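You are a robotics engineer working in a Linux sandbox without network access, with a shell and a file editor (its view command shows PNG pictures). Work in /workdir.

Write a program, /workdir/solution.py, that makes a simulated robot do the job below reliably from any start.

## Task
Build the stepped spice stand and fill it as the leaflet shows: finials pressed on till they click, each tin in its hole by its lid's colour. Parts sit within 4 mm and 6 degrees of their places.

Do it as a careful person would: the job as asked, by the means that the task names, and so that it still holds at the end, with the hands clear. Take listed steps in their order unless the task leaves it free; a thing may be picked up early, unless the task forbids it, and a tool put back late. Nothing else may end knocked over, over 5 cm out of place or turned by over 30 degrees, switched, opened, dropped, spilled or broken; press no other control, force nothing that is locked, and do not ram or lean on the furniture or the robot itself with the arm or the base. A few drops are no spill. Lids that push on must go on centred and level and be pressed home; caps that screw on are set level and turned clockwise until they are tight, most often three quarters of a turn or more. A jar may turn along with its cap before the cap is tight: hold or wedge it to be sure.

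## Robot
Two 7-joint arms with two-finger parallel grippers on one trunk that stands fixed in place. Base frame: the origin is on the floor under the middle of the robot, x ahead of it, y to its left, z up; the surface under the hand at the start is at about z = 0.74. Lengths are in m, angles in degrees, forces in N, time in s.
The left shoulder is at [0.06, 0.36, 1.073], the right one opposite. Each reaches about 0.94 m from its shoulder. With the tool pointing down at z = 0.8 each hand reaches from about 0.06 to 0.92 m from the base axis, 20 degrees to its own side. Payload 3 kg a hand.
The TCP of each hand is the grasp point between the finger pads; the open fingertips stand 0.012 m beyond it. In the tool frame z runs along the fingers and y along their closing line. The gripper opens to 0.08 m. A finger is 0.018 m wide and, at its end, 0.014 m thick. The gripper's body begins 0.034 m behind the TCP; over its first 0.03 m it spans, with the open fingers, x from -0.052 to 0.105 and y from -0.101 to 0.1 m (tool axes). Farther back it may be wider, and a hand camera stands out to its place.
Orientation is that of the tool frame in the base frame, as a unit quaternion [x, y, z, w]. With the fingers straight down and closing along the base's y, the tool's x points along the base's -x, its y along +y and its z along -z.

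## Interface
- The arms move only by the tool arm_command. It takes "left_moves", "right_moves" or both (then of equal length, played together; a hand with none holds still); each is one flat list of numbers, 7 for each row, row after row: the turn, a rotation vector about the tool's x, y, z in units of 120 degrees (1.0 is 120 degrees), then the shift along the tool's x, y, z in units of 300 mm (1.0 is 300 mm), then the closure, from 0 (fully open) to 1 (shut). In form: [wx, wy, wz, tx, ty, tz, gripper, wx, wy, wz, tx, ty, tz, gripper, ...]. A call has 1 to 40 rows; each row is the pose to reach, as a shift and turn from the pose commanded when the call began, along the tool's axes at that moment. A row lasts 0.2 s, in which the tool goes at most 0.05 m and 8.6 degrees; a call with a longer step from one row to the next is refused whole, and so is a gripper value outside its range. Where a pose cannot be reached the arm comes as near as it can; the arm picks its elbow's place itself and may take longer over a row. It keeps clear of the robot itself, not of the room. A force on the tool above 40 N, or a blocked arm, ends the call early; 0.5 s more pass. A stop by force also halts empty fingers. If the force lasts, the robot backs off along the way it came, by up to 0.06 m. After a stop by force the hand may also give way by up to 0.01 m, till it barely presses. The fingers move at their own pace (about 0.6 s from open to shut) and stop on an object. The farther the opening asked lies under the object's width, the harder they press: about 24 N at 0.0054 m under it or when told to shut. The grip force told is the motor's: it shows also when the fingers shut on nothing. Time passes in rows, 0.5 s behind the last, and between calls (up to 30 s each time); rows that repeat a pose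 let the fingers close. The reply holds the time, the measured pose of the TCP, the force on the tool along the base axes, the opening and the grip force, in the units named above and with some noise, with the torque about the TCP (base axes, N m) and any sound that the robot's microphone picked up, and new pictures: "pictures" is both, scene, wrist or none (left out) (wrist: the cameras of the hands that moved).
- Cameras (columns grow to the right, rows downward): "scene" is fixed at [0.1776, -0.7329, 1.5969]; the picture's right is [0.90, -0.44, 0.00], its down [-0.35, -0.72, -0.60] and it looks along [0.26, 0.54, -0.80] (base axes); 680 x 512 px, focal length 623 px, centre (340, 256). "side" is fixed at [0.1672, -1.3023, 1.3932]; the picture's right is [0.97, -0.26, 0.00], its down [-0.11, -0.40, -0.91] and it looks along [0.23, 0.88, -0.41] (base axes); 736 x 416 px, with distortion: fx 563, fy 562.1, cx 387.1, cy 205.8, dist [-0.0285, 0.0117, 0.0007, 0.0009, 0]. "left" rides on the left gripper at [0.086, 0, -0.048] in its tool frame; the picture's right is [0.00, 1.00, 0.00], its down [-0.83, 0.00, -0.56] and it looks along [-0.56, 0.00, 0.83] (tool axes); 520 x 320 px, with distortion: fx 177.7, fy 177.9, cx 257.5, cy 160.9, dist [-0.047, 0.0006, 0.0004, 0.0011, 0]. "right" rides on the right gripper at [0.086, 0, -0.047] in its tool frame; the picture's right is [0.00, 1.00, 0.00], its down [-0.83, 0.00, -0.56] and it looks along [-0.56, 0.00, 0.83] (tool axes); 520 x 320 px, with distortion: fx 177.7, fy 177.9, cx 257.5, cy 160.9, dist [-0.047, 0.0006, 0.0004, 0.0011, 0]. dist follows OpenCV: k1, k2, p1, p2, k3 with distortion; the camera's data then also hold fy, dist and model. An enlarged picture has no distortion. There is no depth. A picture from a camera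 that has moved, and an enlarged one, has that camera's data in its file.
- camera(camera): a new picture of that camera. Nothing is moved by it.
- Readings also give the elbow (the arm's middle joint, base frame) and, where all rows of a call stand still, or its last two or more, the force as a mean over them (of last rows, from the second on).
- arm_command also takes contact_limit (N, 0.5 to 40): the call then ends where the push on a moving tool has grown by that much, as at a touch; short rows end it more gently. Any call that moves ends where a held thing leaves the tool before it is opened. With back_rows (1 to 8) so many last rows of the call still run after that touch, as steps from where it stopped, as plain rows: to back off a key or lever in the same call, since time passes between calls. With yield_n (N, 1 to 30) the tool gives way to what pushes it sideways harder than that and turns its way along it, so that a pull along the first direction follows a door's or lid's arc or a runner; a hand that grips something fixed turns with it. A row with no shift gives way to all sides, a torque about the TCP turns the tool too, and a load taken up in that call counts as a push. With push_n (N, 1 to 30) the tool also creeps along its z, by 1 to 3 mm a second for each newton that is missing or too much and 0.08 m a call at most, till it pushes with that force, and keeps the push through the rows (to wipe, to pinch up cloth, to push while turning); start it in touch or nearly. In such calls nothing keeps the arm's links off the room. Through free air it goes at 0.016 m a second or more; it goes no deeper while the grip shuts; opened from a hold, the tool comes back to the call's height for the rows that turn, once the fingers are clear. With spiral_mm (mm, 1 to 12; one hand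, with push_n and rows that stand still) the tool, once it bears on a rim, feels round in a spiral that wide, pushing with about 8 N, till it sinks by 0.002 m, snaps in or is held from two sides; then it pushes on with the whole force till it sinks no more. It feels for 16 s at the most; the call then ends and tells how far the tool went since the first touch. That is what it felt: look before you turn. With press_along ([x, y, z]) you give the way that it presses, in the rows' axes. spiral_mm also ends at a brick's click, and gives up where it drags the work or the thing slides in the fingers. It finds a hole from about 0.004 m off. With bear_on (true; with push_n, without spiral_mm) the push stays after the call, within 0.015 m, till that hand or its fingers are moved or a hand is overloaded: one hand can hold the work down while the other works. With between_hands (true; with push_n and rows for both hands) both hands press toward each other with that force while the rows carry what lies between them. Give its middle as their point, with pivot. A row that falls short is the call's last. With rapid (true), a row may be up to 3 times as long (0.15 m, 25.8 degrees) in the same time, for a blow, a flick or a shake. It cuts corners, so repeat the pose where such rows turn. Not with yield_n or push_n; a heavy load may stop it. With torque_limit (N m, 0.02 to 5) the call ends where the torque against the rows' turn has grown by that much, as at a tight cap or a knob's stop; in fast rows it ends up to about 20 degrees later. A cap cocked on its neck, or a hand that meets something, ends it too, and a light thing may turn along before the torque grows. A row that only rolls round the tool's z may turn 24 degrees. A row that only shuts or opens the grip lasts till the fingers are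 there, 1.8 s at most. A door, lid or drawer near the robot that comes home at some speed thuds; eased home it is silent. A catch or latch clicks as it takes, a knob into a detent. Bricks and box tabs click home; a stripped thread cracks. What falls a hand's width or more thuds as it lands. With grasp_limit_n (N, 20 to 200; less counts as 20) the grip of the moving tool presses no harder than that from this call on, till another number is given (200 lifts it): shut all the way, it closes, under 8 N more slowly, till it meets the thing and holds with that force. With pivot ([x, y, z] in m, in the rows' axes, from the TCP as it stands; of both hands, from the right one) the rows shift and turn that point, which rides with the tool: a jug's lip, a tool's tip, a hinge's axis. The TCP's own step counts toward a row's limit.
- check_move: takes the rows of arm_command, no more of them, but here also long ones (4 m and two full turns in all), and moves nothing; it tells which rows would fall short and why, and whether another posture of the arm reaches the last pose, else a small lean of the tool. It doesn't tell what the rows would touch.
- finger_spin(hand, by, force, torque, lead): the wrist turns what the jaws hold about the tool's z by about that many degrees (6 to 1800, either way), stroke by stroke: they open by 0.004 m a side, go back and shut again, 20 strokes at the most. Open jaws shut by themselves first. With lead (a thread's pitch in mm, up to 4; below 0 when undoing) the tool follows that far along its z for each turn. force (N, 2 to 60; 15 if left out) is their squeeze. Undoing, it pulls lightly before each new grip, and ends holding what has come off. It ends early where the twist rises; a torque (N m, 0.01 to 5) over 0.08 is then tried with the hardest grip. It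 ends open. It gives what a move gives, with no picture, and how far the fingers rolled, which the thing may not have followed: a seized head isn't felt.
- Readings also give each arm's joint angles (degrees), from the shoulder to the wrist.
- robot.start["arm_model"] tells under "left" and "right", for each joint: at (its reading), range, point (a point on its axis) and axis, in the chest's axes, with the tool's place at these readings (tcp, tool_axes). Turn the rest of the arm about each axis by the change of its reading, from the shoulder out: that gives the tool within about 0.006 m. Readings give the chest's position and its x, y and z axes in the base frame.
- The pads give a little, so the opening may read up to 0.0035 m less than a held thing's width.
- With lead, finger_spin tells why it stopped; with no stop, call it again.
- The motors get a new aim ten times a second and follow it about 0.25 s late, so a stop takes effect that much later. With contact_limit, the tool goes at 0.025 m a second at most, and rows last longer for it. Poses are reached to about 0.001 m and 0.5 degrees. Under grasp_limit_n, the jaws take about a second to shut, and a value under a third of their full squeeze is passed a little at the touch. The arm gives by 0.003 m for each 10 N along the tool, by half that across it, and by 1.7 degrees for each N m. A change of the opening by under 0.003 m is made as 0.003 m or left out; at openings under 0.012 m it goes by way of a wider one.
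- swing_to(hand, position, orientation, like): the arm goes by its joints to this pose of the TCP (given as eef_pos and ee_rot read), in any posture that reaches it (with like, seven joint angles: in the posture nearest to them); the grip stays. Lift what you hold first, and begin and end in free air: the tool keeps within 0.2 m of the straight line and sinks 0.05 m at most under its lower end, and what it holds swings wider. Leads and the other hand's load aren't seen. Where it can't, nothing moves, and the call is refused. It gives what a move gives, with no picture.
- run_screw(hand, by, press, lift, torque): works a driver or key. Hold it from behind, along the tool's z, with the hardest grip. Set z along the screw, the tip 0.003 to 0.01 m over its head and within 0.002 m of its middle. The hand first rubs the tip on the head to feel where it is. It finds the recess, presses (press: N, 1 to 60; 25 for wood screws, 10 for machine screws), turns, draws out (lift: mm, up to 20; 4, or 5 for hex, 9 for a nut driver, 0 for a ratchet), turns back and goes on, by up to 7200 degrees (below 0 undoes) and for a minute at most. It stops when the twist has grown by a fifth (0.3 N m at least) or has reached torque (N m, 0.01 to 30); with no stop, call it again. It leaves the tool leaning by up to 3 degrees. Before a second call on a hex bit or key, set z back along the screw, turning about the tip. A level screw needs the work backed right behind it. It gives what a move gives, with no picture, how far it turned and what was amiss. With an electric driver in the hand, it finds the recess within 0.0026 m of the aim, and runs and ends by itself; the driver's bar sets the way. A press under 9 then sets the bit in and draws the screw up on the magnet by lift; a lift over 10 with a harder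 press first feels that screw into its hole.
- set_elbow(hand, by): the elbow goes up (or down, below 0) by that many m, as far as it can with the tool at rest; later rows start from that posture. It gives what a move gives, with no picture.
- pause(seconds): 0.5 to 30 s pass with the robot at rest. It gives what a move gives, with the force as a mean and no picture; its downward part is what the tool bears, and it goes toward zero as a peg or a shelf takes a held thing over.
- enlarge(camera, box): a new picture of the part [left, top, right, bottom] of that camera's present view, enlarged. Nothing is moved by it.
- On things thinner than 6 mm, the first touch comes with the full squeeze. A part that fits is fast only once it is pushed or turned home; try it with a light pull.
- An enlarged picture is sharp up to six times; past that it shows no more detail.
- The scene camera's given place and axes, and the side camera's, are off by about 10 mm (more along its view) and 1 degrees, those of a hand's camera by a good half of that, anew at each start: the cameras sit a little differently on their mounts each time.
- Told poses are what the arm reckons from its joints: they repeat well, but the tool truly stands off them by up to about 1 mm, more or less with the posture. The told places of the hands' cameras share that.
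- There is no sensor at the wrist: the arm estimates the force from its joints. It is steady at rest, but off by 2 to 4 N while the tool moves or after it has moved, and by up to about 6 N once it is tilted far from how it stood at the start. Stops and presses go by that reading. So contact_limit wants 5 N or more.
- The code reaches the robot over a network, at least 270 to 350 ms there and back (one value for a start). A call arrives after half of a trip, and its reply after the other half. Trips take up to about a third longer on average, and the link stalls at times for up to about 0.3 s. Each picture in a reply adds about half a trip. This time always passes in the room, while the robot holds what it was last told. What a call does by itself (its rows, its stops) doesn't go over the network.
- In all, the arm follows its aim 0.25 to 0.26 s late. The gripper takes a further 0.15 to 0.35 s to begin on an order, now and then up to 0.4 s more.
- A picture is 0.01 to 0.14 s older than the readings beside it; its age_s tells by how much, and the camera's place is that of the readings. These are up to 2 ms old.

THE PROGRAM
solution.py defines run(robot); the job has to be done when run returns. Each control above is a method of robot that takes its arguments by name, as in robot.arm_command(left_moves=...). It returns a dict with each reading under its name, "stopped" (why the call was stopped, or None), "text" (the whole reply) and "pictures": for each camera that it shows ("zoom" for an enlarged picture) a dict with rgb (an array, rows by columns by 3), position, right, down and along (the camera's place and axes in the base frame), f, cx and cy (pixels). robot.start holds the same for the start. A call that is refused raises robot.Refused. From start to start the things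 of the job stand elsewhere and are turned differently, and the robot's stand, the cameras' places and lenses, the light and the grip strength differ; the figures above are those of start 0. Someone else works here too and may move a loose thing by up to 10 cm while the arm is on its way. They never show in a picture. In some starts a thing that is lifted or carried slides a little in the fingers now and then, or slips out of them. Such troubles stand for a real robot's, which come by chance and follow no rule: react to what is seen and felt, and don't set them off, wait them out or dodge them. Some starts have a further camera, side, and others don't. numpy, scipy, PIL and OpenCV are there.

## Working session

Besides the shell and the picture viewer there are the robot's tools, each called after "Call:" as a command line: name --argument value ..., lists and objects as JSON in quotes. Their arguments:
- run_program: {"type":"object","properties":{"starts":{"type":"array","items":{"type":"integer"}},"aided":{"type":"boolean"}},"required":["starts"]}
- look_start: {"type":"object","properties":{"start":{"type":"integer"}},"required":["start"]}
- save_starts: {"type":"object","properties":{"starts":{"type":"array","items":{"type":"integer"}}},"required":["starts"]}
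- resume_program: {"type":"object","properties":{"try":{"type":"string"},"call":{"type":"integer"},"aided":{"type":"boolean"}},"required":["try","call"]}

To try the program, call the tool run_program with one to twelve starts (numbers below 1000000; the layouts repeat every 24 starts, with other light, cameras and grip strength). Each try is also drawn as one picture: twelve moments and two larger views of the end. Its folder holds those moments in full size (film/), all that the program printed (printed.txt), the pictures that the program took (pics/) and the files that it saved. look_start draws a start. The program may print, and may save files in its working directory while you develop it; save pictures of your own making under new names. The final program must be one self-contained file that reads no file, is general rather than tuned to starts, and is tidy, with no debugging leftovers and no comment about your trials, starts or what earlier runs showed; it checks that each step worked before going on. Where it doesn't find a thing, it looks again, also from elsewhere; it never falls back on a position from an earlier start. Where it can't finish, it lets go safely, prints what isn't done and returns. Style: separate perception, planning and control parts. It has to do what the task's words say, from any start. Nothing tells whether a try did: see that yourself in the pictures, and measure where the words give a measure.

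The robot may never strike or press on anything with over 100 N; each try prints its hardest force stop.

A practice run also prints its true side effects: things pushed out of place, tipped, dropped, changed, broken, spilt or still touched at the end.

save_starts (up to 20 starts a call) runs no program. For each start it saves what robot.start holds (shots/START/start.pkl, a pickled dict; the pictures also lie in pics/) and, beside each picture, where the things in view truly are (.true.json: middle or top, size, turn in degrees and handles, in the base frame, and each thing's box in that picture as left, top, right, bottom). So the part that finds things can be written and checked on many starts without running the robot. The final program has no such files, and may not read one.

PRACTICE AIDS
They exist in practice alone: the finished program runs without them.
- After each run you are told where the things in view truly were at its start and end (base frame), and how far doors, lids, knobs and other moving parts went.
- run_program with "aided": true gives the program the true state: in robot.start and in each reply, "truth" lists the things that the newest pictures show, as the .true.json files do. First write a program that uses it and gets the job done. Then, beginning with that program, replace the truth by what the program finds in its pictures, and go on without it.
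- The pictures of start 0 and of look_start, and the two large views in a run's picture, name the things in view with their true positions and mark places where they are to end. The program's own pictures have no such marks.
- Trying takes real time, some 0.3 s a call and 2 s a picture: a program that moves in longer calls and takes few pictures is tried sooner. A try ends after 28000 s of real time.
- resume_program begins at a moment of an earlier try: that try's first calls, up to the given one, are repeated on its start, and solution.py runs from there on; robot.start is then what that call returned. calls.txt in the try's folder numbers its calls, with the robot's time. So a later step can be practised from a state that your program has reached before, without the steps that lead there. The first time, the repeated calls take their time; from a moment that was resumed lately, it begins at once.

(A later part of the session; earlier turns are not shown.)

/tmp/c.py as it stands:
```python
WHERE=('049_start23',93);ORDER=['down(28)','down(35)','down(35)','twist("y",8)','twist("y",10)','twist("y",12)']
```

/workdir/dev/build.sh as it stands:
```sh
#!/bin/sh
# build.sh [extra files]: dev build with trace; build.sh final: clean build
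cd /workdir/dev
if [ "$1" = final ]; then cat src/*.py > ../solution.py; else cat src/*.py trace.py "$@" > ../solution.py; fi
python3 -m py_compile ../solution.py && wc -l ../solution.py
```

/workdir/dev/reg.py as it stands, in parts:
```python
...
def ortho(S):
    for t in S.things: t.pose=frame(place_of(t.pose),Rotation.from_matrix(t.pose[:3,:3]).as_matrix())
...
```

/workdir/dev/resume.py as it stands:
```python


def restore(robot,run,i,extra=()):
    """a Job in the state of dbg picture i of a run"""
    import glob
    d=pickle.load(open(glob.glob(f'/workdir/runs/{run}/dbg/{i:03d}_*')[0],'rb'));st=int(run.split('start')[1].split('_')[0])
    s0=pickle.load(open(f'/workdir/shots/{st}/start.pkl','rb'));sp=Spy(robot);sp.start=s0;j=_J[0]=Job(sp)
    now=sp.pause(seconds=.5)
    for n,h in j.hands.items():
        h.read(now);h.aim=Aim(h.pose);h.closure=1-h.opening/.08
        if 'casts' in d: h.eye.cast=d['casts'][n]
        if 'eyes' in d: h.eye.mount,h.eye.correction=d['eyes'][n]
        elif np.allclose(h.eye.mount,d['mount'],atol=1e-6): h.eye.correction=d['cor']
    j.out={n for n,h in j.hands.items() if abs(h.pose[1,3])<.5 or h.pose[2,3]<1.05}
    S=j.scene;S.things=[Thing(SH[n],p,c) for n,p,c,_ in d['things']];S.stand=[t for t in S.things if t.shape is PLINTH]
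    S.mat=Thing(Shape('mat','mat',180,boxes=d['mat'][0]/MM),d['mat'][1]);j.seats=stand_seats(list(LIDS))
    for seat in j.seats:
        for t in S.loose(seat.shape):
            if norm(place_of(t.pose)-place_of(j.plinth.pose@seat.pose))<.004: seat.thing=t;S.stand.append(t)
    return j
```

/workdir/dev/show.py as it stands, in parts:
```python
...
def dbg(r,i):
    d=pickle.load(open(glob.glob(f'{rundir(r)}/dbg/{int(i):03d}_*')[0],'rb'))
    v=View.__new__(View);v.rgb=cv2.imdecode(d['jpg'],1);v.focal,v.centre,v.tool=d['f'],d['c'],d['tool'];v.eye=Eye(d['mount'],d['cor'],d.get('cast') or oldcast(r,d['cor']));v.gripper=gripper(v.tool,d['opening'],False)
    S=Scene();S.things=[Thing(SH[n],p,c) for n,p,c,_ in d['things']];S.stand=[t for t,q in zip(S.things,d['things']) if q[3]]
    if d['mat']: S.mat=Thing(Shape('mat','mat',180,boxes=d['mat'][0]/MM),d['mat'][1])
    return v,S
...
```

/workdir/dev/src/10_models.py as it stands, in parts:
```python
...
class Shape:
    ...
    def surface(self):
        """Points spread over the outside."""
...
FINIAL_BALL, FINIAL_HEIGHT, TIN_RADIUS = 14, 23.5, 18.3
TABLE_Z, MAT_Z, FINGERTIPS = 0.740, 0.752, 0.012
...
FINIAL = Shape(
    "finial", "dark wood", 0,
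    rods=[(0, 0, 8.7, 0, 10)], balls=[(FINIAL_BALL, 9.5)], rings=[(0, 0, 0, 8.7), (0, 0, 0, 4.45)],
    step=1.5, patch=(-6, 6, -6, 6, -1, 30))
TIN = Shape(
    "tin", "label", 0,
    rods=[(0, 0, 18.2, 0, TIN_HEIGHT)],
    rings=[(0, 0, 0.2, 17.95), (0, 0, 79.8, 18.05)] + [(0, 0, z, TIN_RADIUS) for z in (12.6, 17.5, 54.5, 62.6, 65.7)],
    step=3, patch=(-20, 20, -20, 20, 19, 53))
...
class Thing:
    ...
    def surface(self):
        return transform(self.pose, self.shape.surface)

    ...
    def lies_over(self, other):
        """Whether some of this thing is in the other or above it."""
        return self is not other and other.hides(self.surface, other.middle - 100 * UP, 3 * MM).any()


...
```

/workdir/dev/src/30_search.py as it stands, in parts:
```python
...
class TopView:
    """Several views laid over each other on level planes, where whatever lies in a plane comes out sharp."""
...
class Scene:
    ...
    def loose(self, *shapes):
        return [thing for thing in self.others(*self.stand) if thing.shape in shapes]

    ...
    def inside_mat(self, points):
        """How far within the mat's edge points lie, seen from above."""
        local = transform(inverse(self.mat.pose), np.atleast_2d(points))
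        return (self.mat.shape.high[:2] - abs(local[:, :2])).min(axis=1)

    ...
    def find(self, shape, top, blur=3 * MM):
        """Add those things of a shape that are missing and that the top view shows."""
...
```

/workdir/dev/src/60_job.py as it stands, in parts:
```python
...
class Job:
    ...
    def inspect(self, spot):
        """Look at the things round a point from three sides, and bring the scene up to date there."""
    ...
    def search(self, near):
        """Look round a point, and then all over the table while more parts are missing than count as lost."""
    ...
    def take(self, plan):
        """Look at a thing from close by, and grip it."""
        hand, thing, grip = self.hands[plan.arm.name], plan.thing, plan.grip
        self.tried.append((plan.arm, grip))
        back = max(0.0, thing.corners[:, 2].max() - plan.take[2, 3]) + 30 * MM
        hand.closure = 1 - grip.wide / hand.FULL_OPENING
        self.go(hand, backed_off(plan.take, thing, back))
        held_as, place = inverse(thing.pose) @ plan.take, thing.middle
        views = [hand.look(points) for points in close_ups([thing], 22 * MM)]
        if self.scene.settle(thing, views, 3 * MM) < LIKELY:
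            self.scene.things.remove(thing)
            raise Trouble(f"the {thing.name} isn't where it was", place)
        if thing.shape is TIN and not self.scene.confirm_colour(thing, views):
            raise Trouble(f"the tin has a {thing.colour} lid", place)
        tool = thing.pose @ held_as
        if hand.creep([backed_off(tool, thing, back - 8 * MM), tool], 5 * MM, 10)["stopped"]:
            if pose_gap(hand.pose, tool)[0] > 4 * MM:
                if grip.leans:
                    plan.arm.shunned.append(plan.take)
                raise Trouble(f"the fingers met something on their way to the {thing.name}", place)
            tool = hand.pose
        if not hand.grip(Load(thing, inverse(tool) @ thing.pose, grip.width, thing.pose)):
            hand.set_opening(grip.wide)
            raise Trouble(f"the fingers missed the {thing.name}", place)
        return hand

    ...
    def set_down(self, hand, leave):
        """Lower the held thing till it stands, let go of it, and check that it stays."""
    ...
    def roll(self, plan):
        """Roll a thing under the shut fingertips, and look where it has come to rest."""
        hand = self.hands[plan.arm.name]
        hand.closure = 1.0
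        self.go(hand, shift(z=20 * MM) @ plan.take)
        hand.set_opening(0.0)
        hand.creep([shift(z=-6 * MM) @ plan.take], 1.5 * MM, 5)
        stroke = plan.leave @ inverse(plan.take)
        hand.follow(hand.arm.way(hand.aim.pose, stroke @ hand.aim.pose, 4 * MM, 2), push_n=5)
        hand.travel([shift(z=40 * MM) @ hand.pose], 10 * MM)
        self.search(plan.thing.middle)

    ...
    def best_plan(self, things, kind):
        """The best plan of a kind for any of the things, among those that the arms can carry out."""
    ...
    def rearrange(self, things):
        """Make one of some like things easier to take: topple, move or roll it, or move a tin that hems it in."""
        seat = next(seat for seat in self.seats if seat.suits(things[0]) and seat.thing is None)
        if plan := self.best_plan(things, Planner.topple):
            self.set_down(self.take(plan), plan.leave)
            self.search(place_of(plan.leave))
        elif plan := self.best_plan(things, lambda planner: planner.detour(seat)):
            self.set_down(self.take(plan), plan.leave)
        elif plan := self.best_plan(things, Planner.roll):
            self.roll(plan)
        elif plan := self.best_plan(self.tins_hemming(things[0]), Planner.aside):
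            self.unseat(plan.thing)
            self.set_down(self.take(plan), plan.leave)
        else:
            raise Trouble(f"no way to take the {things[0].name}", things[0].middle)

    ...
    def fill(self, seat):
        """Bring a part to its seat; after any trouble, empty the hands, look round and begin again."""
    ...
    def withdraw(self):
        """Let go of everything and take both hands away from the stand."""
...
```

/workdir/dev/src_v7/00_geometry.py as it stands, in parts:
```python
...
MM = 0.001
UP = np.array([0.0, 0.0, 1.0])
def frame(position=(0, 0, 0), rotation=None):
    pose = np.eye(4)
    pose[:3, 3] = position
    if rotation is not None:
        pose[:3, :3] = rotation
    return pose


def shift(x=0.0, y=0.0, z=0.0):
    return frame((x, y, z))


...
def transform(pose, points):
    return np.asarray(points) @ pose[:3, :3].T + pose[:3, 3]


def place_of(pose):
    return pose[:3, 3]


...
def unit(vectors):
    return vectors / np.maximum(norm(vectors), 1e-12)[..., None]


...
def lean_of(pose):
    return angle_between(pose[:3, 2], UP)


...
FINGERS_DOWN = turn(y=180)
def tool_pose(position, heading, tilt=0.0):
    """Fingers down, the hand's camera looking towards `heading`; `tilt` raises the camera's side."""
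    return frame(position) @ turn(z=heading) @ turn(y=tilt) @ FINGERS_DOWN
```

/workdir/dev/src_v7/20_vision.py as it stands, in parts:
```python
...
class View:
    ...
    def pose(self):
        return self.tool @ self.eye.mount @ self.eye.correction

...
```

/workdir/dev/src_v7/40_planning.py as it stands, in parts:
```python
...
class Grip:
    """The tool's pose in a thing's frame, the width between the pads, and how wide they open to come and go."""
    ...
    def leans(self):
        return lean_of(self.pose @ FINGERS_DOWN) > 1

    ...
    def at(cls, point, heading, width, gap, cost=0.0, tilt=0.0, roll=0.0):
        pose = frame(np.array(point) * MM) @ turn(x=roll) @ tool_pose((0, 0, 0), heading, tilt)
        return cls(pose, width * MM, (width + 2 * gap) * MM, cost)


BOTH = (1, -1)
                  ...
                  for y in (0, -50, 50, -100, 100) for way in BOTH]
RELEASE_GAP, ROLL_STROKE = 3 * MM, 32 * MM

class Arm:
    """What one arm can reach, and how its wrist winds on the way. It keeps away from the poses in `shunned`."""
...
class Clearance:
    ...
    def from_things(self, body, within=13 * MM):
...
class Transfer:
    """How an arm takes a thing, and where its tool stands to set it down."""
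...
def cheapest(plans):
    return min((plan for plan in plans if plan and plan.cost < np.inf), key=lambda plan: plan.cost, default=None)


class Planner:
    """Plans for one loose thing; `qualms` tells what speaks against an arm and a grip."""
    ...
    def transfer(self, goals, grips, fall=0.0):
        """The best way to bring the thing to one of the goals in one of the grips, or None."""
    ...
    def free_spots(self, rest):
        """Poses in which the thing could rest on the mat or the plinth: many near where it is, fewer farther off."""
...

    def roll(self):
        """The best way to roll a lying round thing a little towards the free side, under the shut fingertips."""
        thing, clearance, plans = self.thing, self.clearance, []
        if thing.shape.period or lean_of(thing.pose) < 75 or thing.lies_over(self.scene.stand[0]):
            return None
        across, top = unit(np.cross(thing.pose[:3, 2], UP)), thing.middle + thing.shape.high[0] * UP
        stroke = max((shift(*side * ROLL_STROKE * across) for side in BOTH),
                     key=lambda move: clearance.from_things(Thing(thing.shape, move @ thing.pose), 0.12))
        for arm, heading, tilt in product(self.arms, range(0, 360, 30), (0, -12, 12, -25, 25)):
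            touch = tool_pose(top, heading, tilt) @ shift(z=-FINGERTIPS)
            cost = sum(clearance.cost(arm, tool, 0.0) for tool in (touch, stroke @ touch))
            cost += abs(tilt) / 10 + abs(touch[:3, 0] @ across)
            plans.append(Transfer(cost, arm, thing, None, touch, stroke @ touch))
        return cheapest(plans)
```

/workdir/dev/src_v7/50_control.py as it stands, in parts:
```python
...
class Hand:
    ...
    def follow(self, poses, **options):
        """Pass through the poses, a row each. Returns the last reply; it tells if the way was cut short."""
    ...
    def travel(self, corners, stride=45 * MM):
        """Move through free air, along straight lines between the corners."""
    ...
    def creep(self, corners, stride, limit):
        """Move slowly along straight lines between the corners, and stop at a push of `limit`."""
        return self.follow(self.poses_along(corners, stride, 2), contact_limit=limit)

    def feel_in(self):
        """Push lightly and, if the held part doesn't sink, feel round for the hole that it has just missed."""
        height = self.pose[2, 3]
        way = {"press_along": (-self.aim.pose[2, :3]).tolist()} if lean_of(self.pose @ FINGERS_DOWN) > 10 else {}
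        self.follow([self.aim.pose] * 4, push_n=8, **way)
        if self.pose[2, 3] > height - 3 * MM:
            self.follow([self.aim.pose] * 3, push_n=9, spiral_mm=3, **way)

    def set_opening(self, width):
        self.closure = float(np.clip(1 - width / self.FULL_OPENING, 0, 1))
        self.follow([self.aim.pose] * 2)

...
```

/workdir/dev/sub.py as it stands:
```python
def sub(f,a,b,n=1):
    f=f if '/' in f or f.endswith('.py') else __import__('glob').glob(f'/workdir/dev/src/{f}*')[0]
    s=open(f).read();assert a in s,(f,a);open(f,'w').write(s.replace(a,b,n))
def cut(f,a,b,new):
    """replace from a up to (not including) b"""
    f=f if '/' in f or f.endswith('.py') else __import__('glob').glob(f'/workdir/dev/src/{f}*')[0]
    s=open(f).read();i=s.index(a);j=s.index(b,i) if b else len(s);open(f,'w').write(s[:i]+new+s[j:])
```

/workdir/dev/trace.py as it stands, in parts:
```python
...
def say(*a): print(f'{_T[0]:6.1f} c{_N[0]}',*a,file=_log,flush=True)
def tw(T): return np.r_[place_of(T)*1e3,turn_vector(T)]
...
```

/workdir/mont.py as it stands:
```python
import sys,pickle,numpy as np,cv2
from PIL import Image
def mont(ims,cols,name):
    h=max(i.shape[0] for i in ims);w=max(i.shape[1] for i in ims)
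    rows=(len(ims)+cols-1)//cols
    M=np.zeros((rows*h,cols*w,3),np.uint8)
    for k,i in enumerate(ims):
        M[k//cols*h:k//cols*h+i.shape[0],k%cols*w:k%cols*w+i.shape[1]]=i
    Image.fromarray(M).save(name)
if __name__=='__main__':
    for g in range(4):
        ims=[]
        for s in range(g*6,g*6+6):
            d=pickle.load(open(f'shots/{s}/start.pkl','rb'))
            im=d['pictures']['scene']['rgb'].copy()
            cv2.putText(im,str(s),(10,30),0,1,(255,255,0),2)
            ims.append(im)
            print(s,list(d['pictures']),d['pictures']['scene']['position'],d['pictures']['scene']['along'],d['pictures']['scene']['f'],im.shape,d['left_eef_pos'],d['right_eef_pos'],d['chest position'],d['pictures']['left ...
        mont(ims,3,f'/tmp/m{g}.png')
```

```bash
cd /workdir/dev; ls ../runs | tail -5; ls ../runs/058*/dbg; cat show.py; python3 show.py 058_start89 1r 2r 3r 4r 2>&1 | tail -3
```

```text
056_start91
056_start92
056_start93
056_start94
058_start89
001_x.pkl
002_x.pkl
003_x.pkl
004_x.pkl
"""show.py run ids... : overlay of saved beliefs"""
from off import *
SH={s.name:s for s in(PLINTH,SIDE,RISER,RAIL,FINIAL,TIN,LEAFLET)}
def rundir(r): return sorted(glob.glob(f'/workdir/runs/{r}' if '_' in str(r) else f'/workdir/runs/*_start{r}'))[-1]
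_C={}
def oldcast(r,cor):
    """casts for runs saved before they were measured"""
    if r not in _C:
        _C[r]=[];ids=sorted(int(p.split('/')[-1][:3]) for p in glob.glob(f'{rundir(r)}/dbg/*survey*'));G={}
        for i in ids: v,S=dbg(r,i);G.setdefault(v.eye.correction.tobytes(),[]).append(v)
        _C[r]=[(V[0].eye.correction,colour_cast(S.stand[0],V)) for V in G.values()]
    return next((c for k,c in _C[r] if np.allclose(k,cor)),(0.,0.,0.))
def dbg(r,i):
    d=pickle.load(open(glob.glob(f'{rundir(r)}/dbg/{int(i):03d}_*')[0],'rb'))
    v=View.__new__(View);v.rgb=cv2.imdecode(d['jpg'],1);v.focal,v.centre,v.tool=d['f'],d['c'],d['tool'];v.eye=Eye(d['mount'],d['cor'],d.get('cast') or oldcast(r,d['cor']));v.gripper=gripper(v.tool,d['opening'],False)
    S=Scene();S.things=[Thing(SH[n],p,c) for n,p,c,_ in d['things']];S.stand=[t for t,q in zip(S.things,d['things']) if q[3]]
    if d['mat']: S.mat=Thing(Shape('mat','mat',180,boxes=d['mat'][0]/MM),d['mat'][1])
    return v,S
if __name__=='__main__':
    ims=[];r=sys.argv[1];args=sys.argv[2:]
    for a in args:
        if ':' in a: r,a=a.split(':')
        v,S=dbg(r,a.rstrip('r'));im=draw(v,[] if a.endswith('r') else S.things,1.5 if len(args)<5 else 1);cv2.putText(im,f'{r}:{a}',(4,14),0,.5,(255,255,0));ims.append(im)
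    mont(ims,2 if len(args)<5 else 3,'/tmp/a.png')
```

View /tmp/a.png

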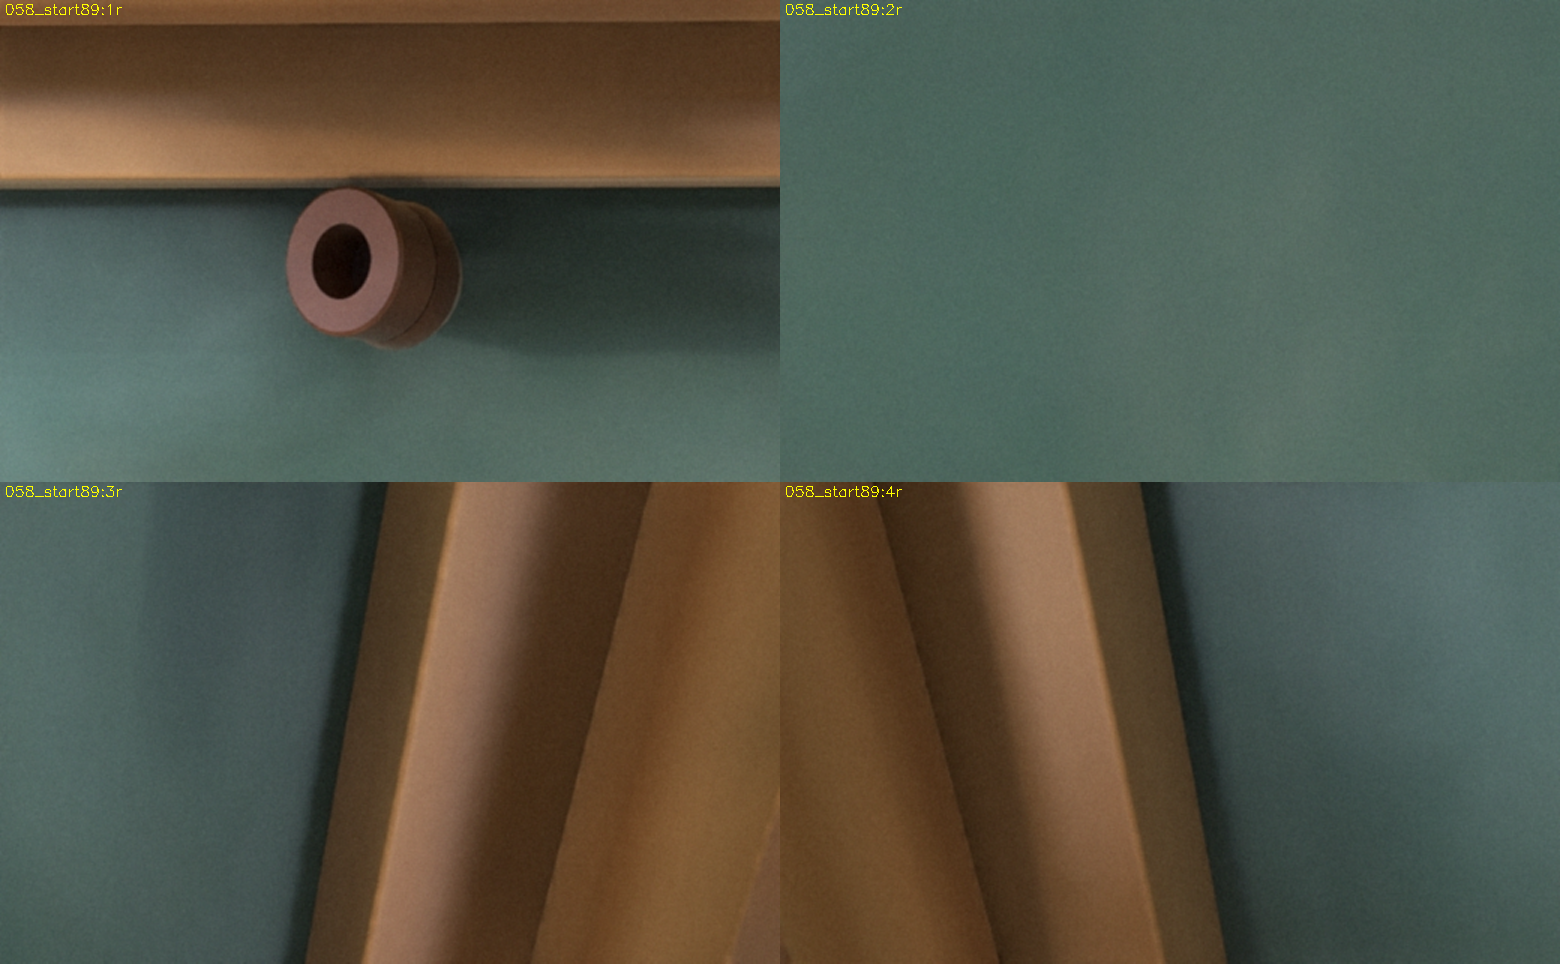

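```bash
cd /workdir/dev; cat > /tmp/ed.py <<'EOF'
from sub import *
sub('40','''RELEASE_GAP, ROLL_STROKE''','''PINCHES = [Grip.at((tilt / 8 + 3 * np.sign(tilt), 0, 15.5), 0, 22, 9, abs(tilt) / 30, tilt)
           for tilt in (-15, 5, 15, 30, 42)]
RELEASE_GAP, ROLL_STROKE''')
cut('40','    def roll(self):',None,'''    def pinch(self):
        """The best way to carry a finial, however it lies, to where it has room to fall over."""
        def room(spot):
            border = self.scene.inside_mat(place_of(spot))[0] if self.scene.mat else np.inf
            return min(self.clearance.from_things(Thing(FINIAL, spot), 70 * MM), border)

        thing = self.thing
        if thing.shape is not FINIAL:
            return None
        x, y, _ = transform(thing.pose, FINIAL_BALL * MM * UP)
        stand_in = Planner(self.scene, self.arms, Thing(FINIAL, shift(x, y, thing.surface[:, 2].min())), self.qualms, thing)
        plan = stand_in.transfer(sorted(self.free_spots(0), key=room)[-15:], PINCHES)
        return plan and replace(plan, thing=thing)

    def roll(self):
        """The best way to roll a lying round thing a little towards the free side, under the shut fingertips.

        If there is room, they begin with their edge behind its top: that way it also climbs onto the mat.
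        """
        def room(way):
            return clearance.from_things(Thing(thing.shape, shift(*ROLL_STROKE * way) @ thing.pose), 0.12)

        thing, clearance, radius, plans = self.thing, self.clearance, self.thing.shape.high[0], []
        if thing.shape.period or lean_of(thing.pose) < 75 or thing.lies_over(self.scene.stand[0]):
            return None
        way = max(np.outer(BOTH, unit(np.cross(thing.pose[:3, 2], UP))), key=room)
        for arm, heading, tilt in product(self.arms, range(0, 360, 30), (0, -12, 12, -25, 25)):
            top = tool_pose(thing.middle + radius * UP, heading, tilt) @ shift(z=-FINGERTIPS)
            end = shift(*ROLL_STROKE * way) @ top
            cost = clearance.cost(arm, end, 0.0) + abs(tilt) / 10 + abs(top[:3, 0] @ way)
            setback = 0.64 * radius + abs(way @ top[:3, :2]) @ (9 * MM, 15 * MM)
            for touch, more in ((shift(*-setback * way - 0.23 * radius * UP) @ top, 0), (top, 5)):
                plans.append(Transfer(cost + more + clearance.cost(arm, touch, 0.0), arm, thing, None, touch, end))
        return cheapest(plans)
''')
sub('60','''        tool = thing.pose @ held_as
''','''        tool = shift(*thing.middle - place) @ plan.take if grip in PINCHES else thing.pose @ held_as
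''')
cut('60','        hand.creep([shift(z=-6 * MM) @ plan.take]','        hand.travel([shift(z=40','''        hand.creep([shift(z=-8 * MM) @ plan.take], 1.5 * MM, 5)
        third = shift(*place_of(plan.leave - plan.take)[:2] / 3)
        for _ in range(3):
            hand.bear_down(hand.arm.way(hand.aim.pose, third @ hand.aim.pose, 1.2 * MM, 2), 5)
''')
cut('50','    def feel_in','    def set_opening','''    def bear_down(self, poses, force, **options):
        """Pass through the poses while pushing down with a force, also if the hand leans."""
        if lean_of(self.pose @ FINGERS_DOWN) > 10:
            options["press_along"] = (-self.aim.pose[2, :3]).tolist()
        self.follow(poses, push_n=force, **options)

    def feel_in(self):
        """Push lightly and, if the held part doesn't sink, feel round for the hole that it has just missed."""
        height = self.pose[2, 3]
        self.bear_down([self.aim.pose] * 4, 8)
        if self.pose[2, 3] > height - 3 * MM:
            self.bear_down([self.aim.pose] * 3, 9, spiral_mm=3)

''')
sub('60','''        elif plan := self.best_plan(things, Planner.roll):''','''        elif plan := self.best_plan(things, Planner.pinch):
            self.set_down(self.take(plan), plan.leave)
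            self.search(place_of(plan.leave))
        elif plan := self.best_plan(things, Planner.roll):''')
EOF
./py /tmp/ed.py; ./build.sh; grep -n "c21[4-9]\|c22[0-5] " ../runs/056_start89/trace.txt | cut -c1-220 | head -20; grep -n "ROLLED\|INSPECT" ../runs/056_start89/trace.txt | cut -c1-220 | sed -n 1,30p; cat off.py | head -30
```

```text
2154 ../solution.py
175: 413.6 c214    arm r 2 [-0.  0. -0.]  -> [543.   92.5 894.5] F [1.7, -1.0, -1.5] w 0.0 22.4 q [13, 37, 34, 100, -26, 51, -31]
176: 417.8 c215    arm r 20 [-0.  -0.4 29.7] {'contact_limit': 20} -> [544.7  94.8 882.2] F [1.3, -1.4, -0.2] w 0.0 22.6 q [14, 38, 33, 100, -27, 50, -31] heard: snap stopped in row 17 (right hand): LIM
177: 419.2 c216    arm r 3 [  2.3   0.7 -20.1]  -> [544.4  92.3 901.9] F [1.0, -0.2, -2.8] w 0.024 0.1 q [13, 36, 34, 100, -25, 52, -32]
178: 419.2 c216 PRESSED True
179: 419.2 c217 SEATED back left finial True [-0.05 -0.19 -0.08 -0.05  0.07 -0.  ] 0.94 #86 cpu 97
180: 419.2 c217 TROUBLE bring no way to take the finial
181: 427.9 c218    arm r 14 [ 230.   -21.4 -158.1]  -> [ 566.2 -137.7 1060. ] F [2.0, -0.9, -1.9] w 0.024 0.1 q [0, 12, 24, 103, 2, 82, 23]
182: 429.9 c220    arm r 4 [-88.3  76.8 -29. ]  -> [ 658.4  -60.5 1060. ] F [-0.1, -4.2, -0.5] w 0.024 0.1 q [9, 37, 23, 67, -5, 94, 30]
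183: 432.2 c222    arm r 5 [ 88.3 103.3  28.6]  -> [ 566.    43.2 1060.1] F [0.1, -2.0, 0.2] w 0.024 0.0 q [16, 30, 26, 79, -1, 87, 41]
184: 432.2 c223 INSPECT [ 0.6  -0.05] gone [] new [] missing {} #88
185: 432.2 c223 TROUBLE bring no way to take the finial
186: 440.0 c224    arm r 6 [   0.2 -180.4    0.1]  -> [ 565.5 -137.6 1060.5] F [-1.6, -0.7, 0.1] w 0.024 0.0 q [2, 12, 22, 103, 3, 82, 23]
1683:4269.3 c2140    arm r 4 [34.4 97.2 10.7]  -> [ 652.6  -50.9 1060.8] F [0.5, -4.0, -1.3] w 0.0 0.1 q [19, 35, 9, 68, 3, 94, 27] stops so far: 10, the hardest at 40 N
1684:4269.3 c2141 INSPECT [ 0.8  -0.08] gone [] new [] missing {} #737
1685:4269.3 c2141 ROLLED red tin right [798.79 -82.46 788.15 -43.57 162.61   4.58] [766.81 -83.58 788.15]
1686:4275.1 c2144    arm r 8 [-214.   -31.6  196.2]  -> [795.5 -82.3 807.7] F [0.0, -1.3, -0.6] w 0.0 0.1 q [14, 58, 9, 72, -8, 39, -6] stops so far: 10, the hardest at 40 N
1687:4276.3 c2145    arm r 2 [0. 0. 0.]  -> [795.7 -81.8 807.3] F [0.1, -0.5, -0.5] w 0.0 0.1 q [14, 58, 9, 72, -8, 39, -6] stops so far: 10, the hardest at 40 N
1688:4280.4 c2146    arm r 18 [ 5.3  0.1 25.4] {'contact_limit': 5} -> [796.3 -82.  790.1] F [-0.5, -1.5, -2.1] w 0.0 0.1 q [14, 60, 8, 72, -8, 38, -6] stops so far: 10, the hardest at 40 N stopped in row 16 (right hand)
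1689:4283.0 c2147    arm r 9 [27.9 14.6 -6. ] {'push_n': 5} -> [765.7 -82.8 780.6] F [1.0, -2.8, -1.4] w 0.0 0.0 q [14, 55, 8, 82, -8, 32, -5] stops so far: 10, the hardest at 40 N
1690:4285.0 c2148    arm r 6 [ -8.4   0.1 -39.1]  -> [765.4 -82.6 819.8] F [0.9, -2.6, -1.1] w 0.0 0.0 q [14, 51, 9, 84, -8, 34, -5] stops so far: 10, the hardest at 40 N
104: 238.4 c136 INSPECT [ 0.64 -0.01] gone [] new [] missing {'finial': 1} #54
108: 254.5 c142 INSPECT [ 0.73 -0.03] gone [] new [('finial', [599.0, -49.0, 759.0], 87)] missing {} #57
131: 307.0 c165 INSPECT [ 0.6  -0.05] gone ['finial'] new [] missing {'finial': 1} #65
135: 322.4 c171 INSPECT [ 0.48 -0.03] gone [] new [] missing {'finial': 1} #68
139: 337.6 c177 INSPECT [ 0.73 -0.03] gone [] new [('finial', [599.0, -50.0, 761.0], 86)] missing {} #71
158: 378.2 c197 INSPECT [ 0.6  -0.05] gone ['finial'] new [('finial', [599.0, -48.0, 764.0], 0)] missing {} #79
184: 432.2 c223 INSPECT [ 0.6  -0.05] gone [] new [] missing {} #88
189: 444.4 c229 INSPECT [ 0.6  -0.05] gone ['finial'] new [('finial', [599.0, -49.0, 764.0], 0)] missing {} #92
194: 464.2 c235 INSPECT [ 0.6  -0.05] gone [] new [] missing {} #96
199: 476.1 c241 INSPECT [ 0.6  -0.05] gone ['finial'] new [('finial', [599.0, -49.0, 764.0], 0)] missing {} #100
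204: 494.5 c247 INSPECT [ 0.6  -0.05] gone ['finial'] new [] missing {'finial': 1} #104
208: 509.6 c253 INSPECT [ 0.48 -0.03] gone [] new [] missing {'finial': 1} #107
212: 523.8 c259 INSPECT [ 0.73 -0.03] gone [] new [('finial', [599.0, -50.0, 760.0], 86)] missing {} #110
217: 546.3 c265 INSPECT [ 0.6  -0.05] gone ['finial'] new [('finial', [599.0, -48.0, 764.0], 0)] missing {} #114
222: 564.7 c271 INSPECT [ 0.6  -0.05] gone [] new [] missing {} #118
235: 593.6 c285 INSPECT [0.64 0.06] gone [] new [('green tin', [649.0, 79.0, 792.0], 0)] missing {} #124
277: 665.8 c329 INSPECT [0.64 0.03] gone [] new [('red tin', [810.0, -88.0, 771.0], 112)] missing {} #137
287: 712.5 c343 INSPECT [ 0.81 -0.09] gone ['red tin'] new [] missing {'tin': 1} #140
291: 733.9 c349 INSPECT [ 0.73 -0.02] gone [] new [] missing {'tin': 1} #143
295: 759.6 c355 INSPECT [ 0.73 -0.28] gone [] new [('red tin', [803.0, -112.0, 783.0], 136)] missing {} #146
296: 759.6 c355 ROLLED red tin right [808.29 -89.29 801.09 -43.57 162.61   4.58] [776.67 -94.24 801.09]
305: 796.5 c368 INSPECT [ 0.8  -0.11] gone ['red tin'] new [('red tin', [808.0, -102.0, 771.0], 112)] missing {} #149
306: 796.5 c368 ROLLED red tin right [ 801.14 -113.17  813.21  -43.57  162.61    4.58] [773.41 -97.19 813.21]
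315: 833.6 c381 INSPECT [ 0.81 -0.1 ] gone ['red tin'] new [('red tin', [807.0, -108.0, 757.0], 90)] missing {} #152
316: 833.6 c381 ROLLED red tin right [ 805.92 -102.95  800.55  -43.57  162.61    4.58] [ 774.24 -107.45  800.55]
325: 858.7 c394 INSPECT [ 0.81 -0.11] gone [] new [] missing {} #155
326: 858.7 c394 ROLLED red tin right [ 804.68 -107.59  787.25    0.    168.      0.  ] [ 772.75 -105.59  787.25]
331: 866.0 c400 INSPECT [ 0.51 -0.05] gone ['finial'] new [] missing {'finial': 1} #159
335: 880.0 c406 INSPECT [ 0.48 -0.03] gone [] new [] missing {'finial': 1} #162
339: 893.9 c412 INSPECT [ 0.73 -0.03] gone [] new [('finial', [599.0, -51.0, 760.0], 86)] missing {} #165
"""offline helpers"""
import sys,glob,pickle,json,time
sys.path.insert(0,'/workdir')
from mont import mont
for _f in sorted(glob.glob('/workdir/dev/src/*.py')): exec(compile(open(_f).read(),_f,'exec'))
np.set_printoptions(precision=3,suppress=True,linewidth=170)
STARTS=[0,2,4,5,9,10,11,14,15,17,19,23]
def truth(s):
    T={}
    for c in ['scene','side','left','right']:
        for t in json.load(open(f'/workdir/shots/{s}/pics/000_{c}.true.json'))['things']: T[(t['name'],tuple(t['centre']))]=t
    return list(T.values())
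def load(s,cam=False):
    L=pickle.load(open(f'/workdir/runs/007_start{s}/log.pkl','rb'));d=pickle.load(open(f'/workdir/shots/{s}/start.pkl','rb'))
    eyes={}
    for a in('left','right'):
        T=frame(d[a+'_eef_pos'],Rotation.from_quat(d[a+'_ee_rot']).as_matrix())
        eyes[a]=Eye(inverse(T)@camera_pose(d['pictures'][a]))
    V={}
    for l in L: V.setdefault((l['arm'],l['tag']),[]).append(View(l['pic'],eyes[l['arm']],.08))
    return eyes,V
def draw(view,things,scale=1.5,others=None):
    im=cv2.resize(view.rgb,None,fx=scale,fy=scale,interpolation=cv2.INTER_CUBIC)
    for t in things:
        tr=Trace(t,view,things if others is None else others,.0006)
        if tr.count:
            for u,m in zip(view.project(tr.points)[0],tr.matches()):
                cv2.circle(im,tuple(np.round(((u+.5)*scale-.5)*16).astype(int)),9,(0,255,255) if m>.4 else (255,0,255),-1,16,4)
    return im
def tw(T): return np.r_[place_of(T)*1e3,turn_vector(T)]
```

```bash
cd /workdir/dev; cat > /tmp/x.py <<'EOF'
from reg import *
r='056_start89'
V=[dbg(r,k)[0] for k in range(88,91)];S=dbg(r,88)[1];ortho(S)
S.things.remove(S.loose(FINIAL)[0]) if len(S.loose(FINIAL))==1 else print(len(S.loose(FINIAL)))
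top=TopView(V,np.array([.6,-.05]),(0.19,0.22));S.find(FINIAL,top)
arms=[Arm(n,(0,0,1.073)) for n in('right','left')]
for f in S.loose(FINIAL):
    print(f.middle*1e3,lean_of(f.pose));t0=time.time()
    p=Planner(S,arms,f,lambda a,g:0).pinch();print(time.time()-t0,p and (p.cost,p.arm.name,PINCHES.index(p.grip),tw(p.take),tw(p.leave)))
v,S=dbg(r,159);ortho(S)
t=[t for t in S.loose(TIN) if t.colour=='red'][0];print(t.middle)
p=Planner(S,arms,t,lambda a,g:0).roll();print(p and (p.cost,p.arm.name,tw(p.take),tw(p.leave)))
EOF
./py /tmp/x.py
```

```text
[599.551 -49.251 763.614] 149.1950036078008
1.1235625743865967 (np.float64(5.719902208117418), 'right', 4, array([ 608.061,  -48.128,  768.125,   -0.   , -138.   ,   -0.   ]), array([ 618.867, -291.548,  767.5  ,   35.927, -134.082,   13.791]))
[ 0.802 -0.106  0.759]
(np.float64(4.693079473972786), 'right', array([ 820.648, -107.141,  784.3  ,    0.   ,  168.   ,    0.   ]), array([ 767.703, -105.26 ,  788.486,    0.   ,  168.   ,    0.   ]))
```

```bash
cd /workdir/dev; cat > x_f2.py <<'EOF'


def run(robot):
    r,i,spot,names=CASE
    j=restore(robot,r,i);S=j.scene
    for t in S.things: t.pose=frame(place_of(t.pose),Rotation.from_matrix(t.pose[:3,:3]).as_matrix())
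    j.ATTEMPTS=3
    try:
        j.inspect(np.array(spot))
        for s in j.seats:
            if s.name in names and not s.thing: j.fill(s);print(s.name,bool(s.thing))
        j.withdraw()
    except Exception as e: say(traceback.format_exc());print('EXC',repr(e))
EOF
echo "CASE=('056_start89',86,(.6,-.05,.75),['back right finial'])" > /tmp/c.py; ./build.sh resume.py /tmp/c.py x_f2.py
```

```text
2188 ../solution.py
```

Call:
resume_program --try "056_start89" --call 217

```text
start 89: the program ran to its end; ended at 489 s after 32 calls; force stops 0; side effects: none; picture: runs/059_start89/film.png
truly, at the start (base frame, m): rack plinth middle [0.514, -0.045, 0.769], turned -90.0 degrees; stepped side middle [0.504, -0.245, 0.799], turned -90.0 degrees; stepped side middle [0.504, -0.295, 0.799], turned -90.0 degrees; riser block middle [0.686, -0.415, 0.769], turned 157.0 degrees; holed rail middle [0.647, -0.045, 0.756], turned -90.0 degrees; holed rail middle [0.757, -0.044, 0.756], turned 84.0 degrees; basil tin middle [0.665, 0.168, 0.792], turned -105.0 degrees; caraway tin middle [0.519, 0.268, 0.792], turned 93.0 degrees; chilli tin middle [0.591, 0.256, 0.792], turned -125.0 degrees; fennel tin middle [0.737, 0.207, 0.792], turned -13.0 degrees; juniper tin middle [0.444, 0.255, 0.792], turned -31.0 degrees; mace tin middle [0.597, 0.168, 0.792], turned -71.0 degrees; mustard tin middle [0.762, 0.337, 0.758], turned -180.0 degrees; nigella tin middle [0.461, 0.168, 0.792], turned -88.0 degrees; sesame tin middle [0.705, 0.289, 0.78], turned 165.0 degrees; sumac tin middle [0.529, 0.168, 0.792], turned -105.0 degrees
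truly, at the end (base frame, m): rack plinth middle [0.514, -0.045, 0.769], turned -90.0 degrees; stepped side middle [0.513, -0.181, 0.807], turned -90.0 degrees; stepped side middle [0.513, 0.093, 0.807], turned -90.0 degrees; riser block middle [0.544, -0.044, 0.789], turned -90.0 degrees; holed rail middle [0.482, -0.044, 0.806], turned 90.0 degrees; holed rail middle [0.544, -0.044, 0.841], turned 90.0 degrees; basil tin middle [0.665, 0.168, 0.792], turned -105.0 degrees; caraway tin middle [0.519, 0.268, 0.792], turned 93.0 degrees; chilli tin middle [0.591, 0.256, 0.792], turned -125.0 degrees; fennel tin middle [0.737, 0.207, 0.792], turned -13.0 degrees; juniper tin middle [0.444, 0.255, 0.792], turned -31.0 degrees; mace tin middle [0.597, 0.168, 0.792], turned -71.0 degrees; mustard tin middle [0.762, 0.337, 0.758], turned -180.0 degrees; nigella tin middle [0.461, 0.168, 0.792], turned -88.0 degrees; sesame tin middle [0.705, 0.289, 0.78], turned 165.0 degrees; sumac tin middle [0.529, 0.168, 0.792], turned -105.0 degrees
back right finial: the finial isn't where it was
back right finial: the finial isn't where it was
back right finial: the finial isn't where it was
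back right finial False
```

```bash
cd /workdir/dev; cut -c1-230 ../runs/059_start89/trace.txt; ls ../runs/059_start89/dbg;  python3 show.py 059_start89 4 4r 8 12
```

```text
 420.9 c1    pau r 1 [0 0 0] {'seconds': 0.5} -> [544.2  92.5 902. ] F [1.1, 0.1, -2.9] w 0.024 0.1 q [13, 36, 34, 100, -25, 52, -32]
 424.6 c2    arm r 14 [ 231.9  -22.5 -158. ]  -> [ 567.  -139.4 1059.9] F [0.2, -1.2, -0.1] w 0.024 0.1 q [0, 13, 24, 103, 2, 82, 23]
 426.7 c4    arm r 4 [-88.2  77.1 -29.3]  -> [ 659.3  -62.  1059.4] F [0.7, -0.9, -2.2] w 0.024 0.2 q [9, 37, 23, 68, -5, 94, 30]
 428.9 c6    arm r 5 [ 88.2 103.1  27.8]  -> [ 567.    40.8 1061. ] F [1.7, -1.7, 1.7] w 0.024 0.0 q [15, 30, 26, 79, -1, 87, 40]
 428.9 c7 INSPECT [ 0.6  -0.05] gone ['finial'] new [('finial', [599.0, -49.0, 765.0], 150)] missing {} #1
 428.9 c9 TAKE finial right 5.6 [ 8.25  0.   15.5 ] at [599.45 -49.34 764.5 ] lean 150 0 30
 448.3 c10    arm r 7 [-116.4  -89.5  225.6]  -> [608.4 -48.2 809.9] F [0.9, -0.5, -0.2] w 0.04 0.2 q [11, 64, 22, 61, -1, 96, 28]
 448.3 c11 TROUBLE take the finial isn't where it was
 451.2 c12    arm r 7 [ 198.6  -90.3 -158.1]  -> [ 566.5 -138.8 1060.7] F [0.8, -0.1, -1.9] w 0.04 0.0 q [-1, 12, 24, 103, 2, 82, 23]
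 453.3 c14    arm r 4 [-88.6  76.8 -28.7]  -> [ 659.4  -61.7 1060.3] F [0.7, -0.6, -0.2] w 0.04 0.0 q [8, 37, 25, 67, -6, 94, 31]
 455.6 c16    arm r 5 [ 88.6 103.3  28.8]  -> [ 566.1   41.6 1060.2] F [1.5, 0.6, 0.2] w 0.04 0.1 q [14, 31, 29, 79, -2, 87, 41]
 455.6 c17 INSPECT [ 0.6  -0.05] gone [] new [('finial', [599.0, -49.0, 764.0], 149)] missing {} #5
 455.6 c19 TAKE finial right 6.4 [ 8.25  0.   15.5 ] at [599.2  -49.05 763.99] lean 149 0 30
 465.9 c20    arm r 7 [-116.7  -89.4  225.5]  -> [607.9 -48.7 810.1] F [1.9, -0.6, 0.6] w 0.04 0.1 q [11, 63, 22, 62, -1, 95, 28]
 465.9 c21 TROUBLE take the finial isn't where it was
 468.7 c22    arm r 7 [ 198.4  -90.2 -158.2]  -> [ 566.3 -137.8 1060.5] F [1.6, -0.6, -1.9] w 0.04 0.0 q [-3, 13, 27, 103, 1, 82, 24]
 470.9 c24    arm r 4 [-88.6  76.5 -28.7]  -> [ 659.3  -61.3 1060.4] F [2.1, -0.7, -0.7] w 0.04 0.1 q [8, 38, 26, 67, -6, 94, 31]
 473.4 c26    arm r 5 [ 88.6 103.3  28.7]  -> [ 565.7   41.9 1060.5] F [0.8, -1.2, 0.3] w 0.04 0.2 q [14, 31, 29, 79, -3, 87, 42]
 473.4 c27 INSPECT [ 0.6  -0.05] gone [] new [('finial', [599.0, -49.0, 764.0], 150)] missing {} #9
 473.4 c29 TAKE finial right 7.0 [ 8.25  0.   15.5 ] at [599.12 -49.43 764.36] lean 150 0 30
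 483.5 c30    arm r 7 [-116.8  -90.1  225. ]  -> [607.  -48.1 810. ] F [1.9, 0.3, 0.7] w 0.04 0.0 q [10, 64, 24, 62, -3, 95, 30]
 483.5 c31 TROUBLE take the finial isn't where it was
 488.4 c32    arm r 18 [ 364.4 -511.8  -35. ]  -> [ 359.9 -560.1 1079.3] F [2.2, -0.2, -0.5] w 0.04 0.2 q [-31, -34, -2, 150, -2, 64, -32]
001_inspect.pkl
002_inspect.pkl
003_inspect.pkl
004_trouble.pkl
005_inspect.pkl
006_inspect.pkl
007_inspect.pkl
008_trouble.pkl
009_inspect.pkl
010_inspect.pkl
011_inspect.pkl
012_trouble.pkl
```

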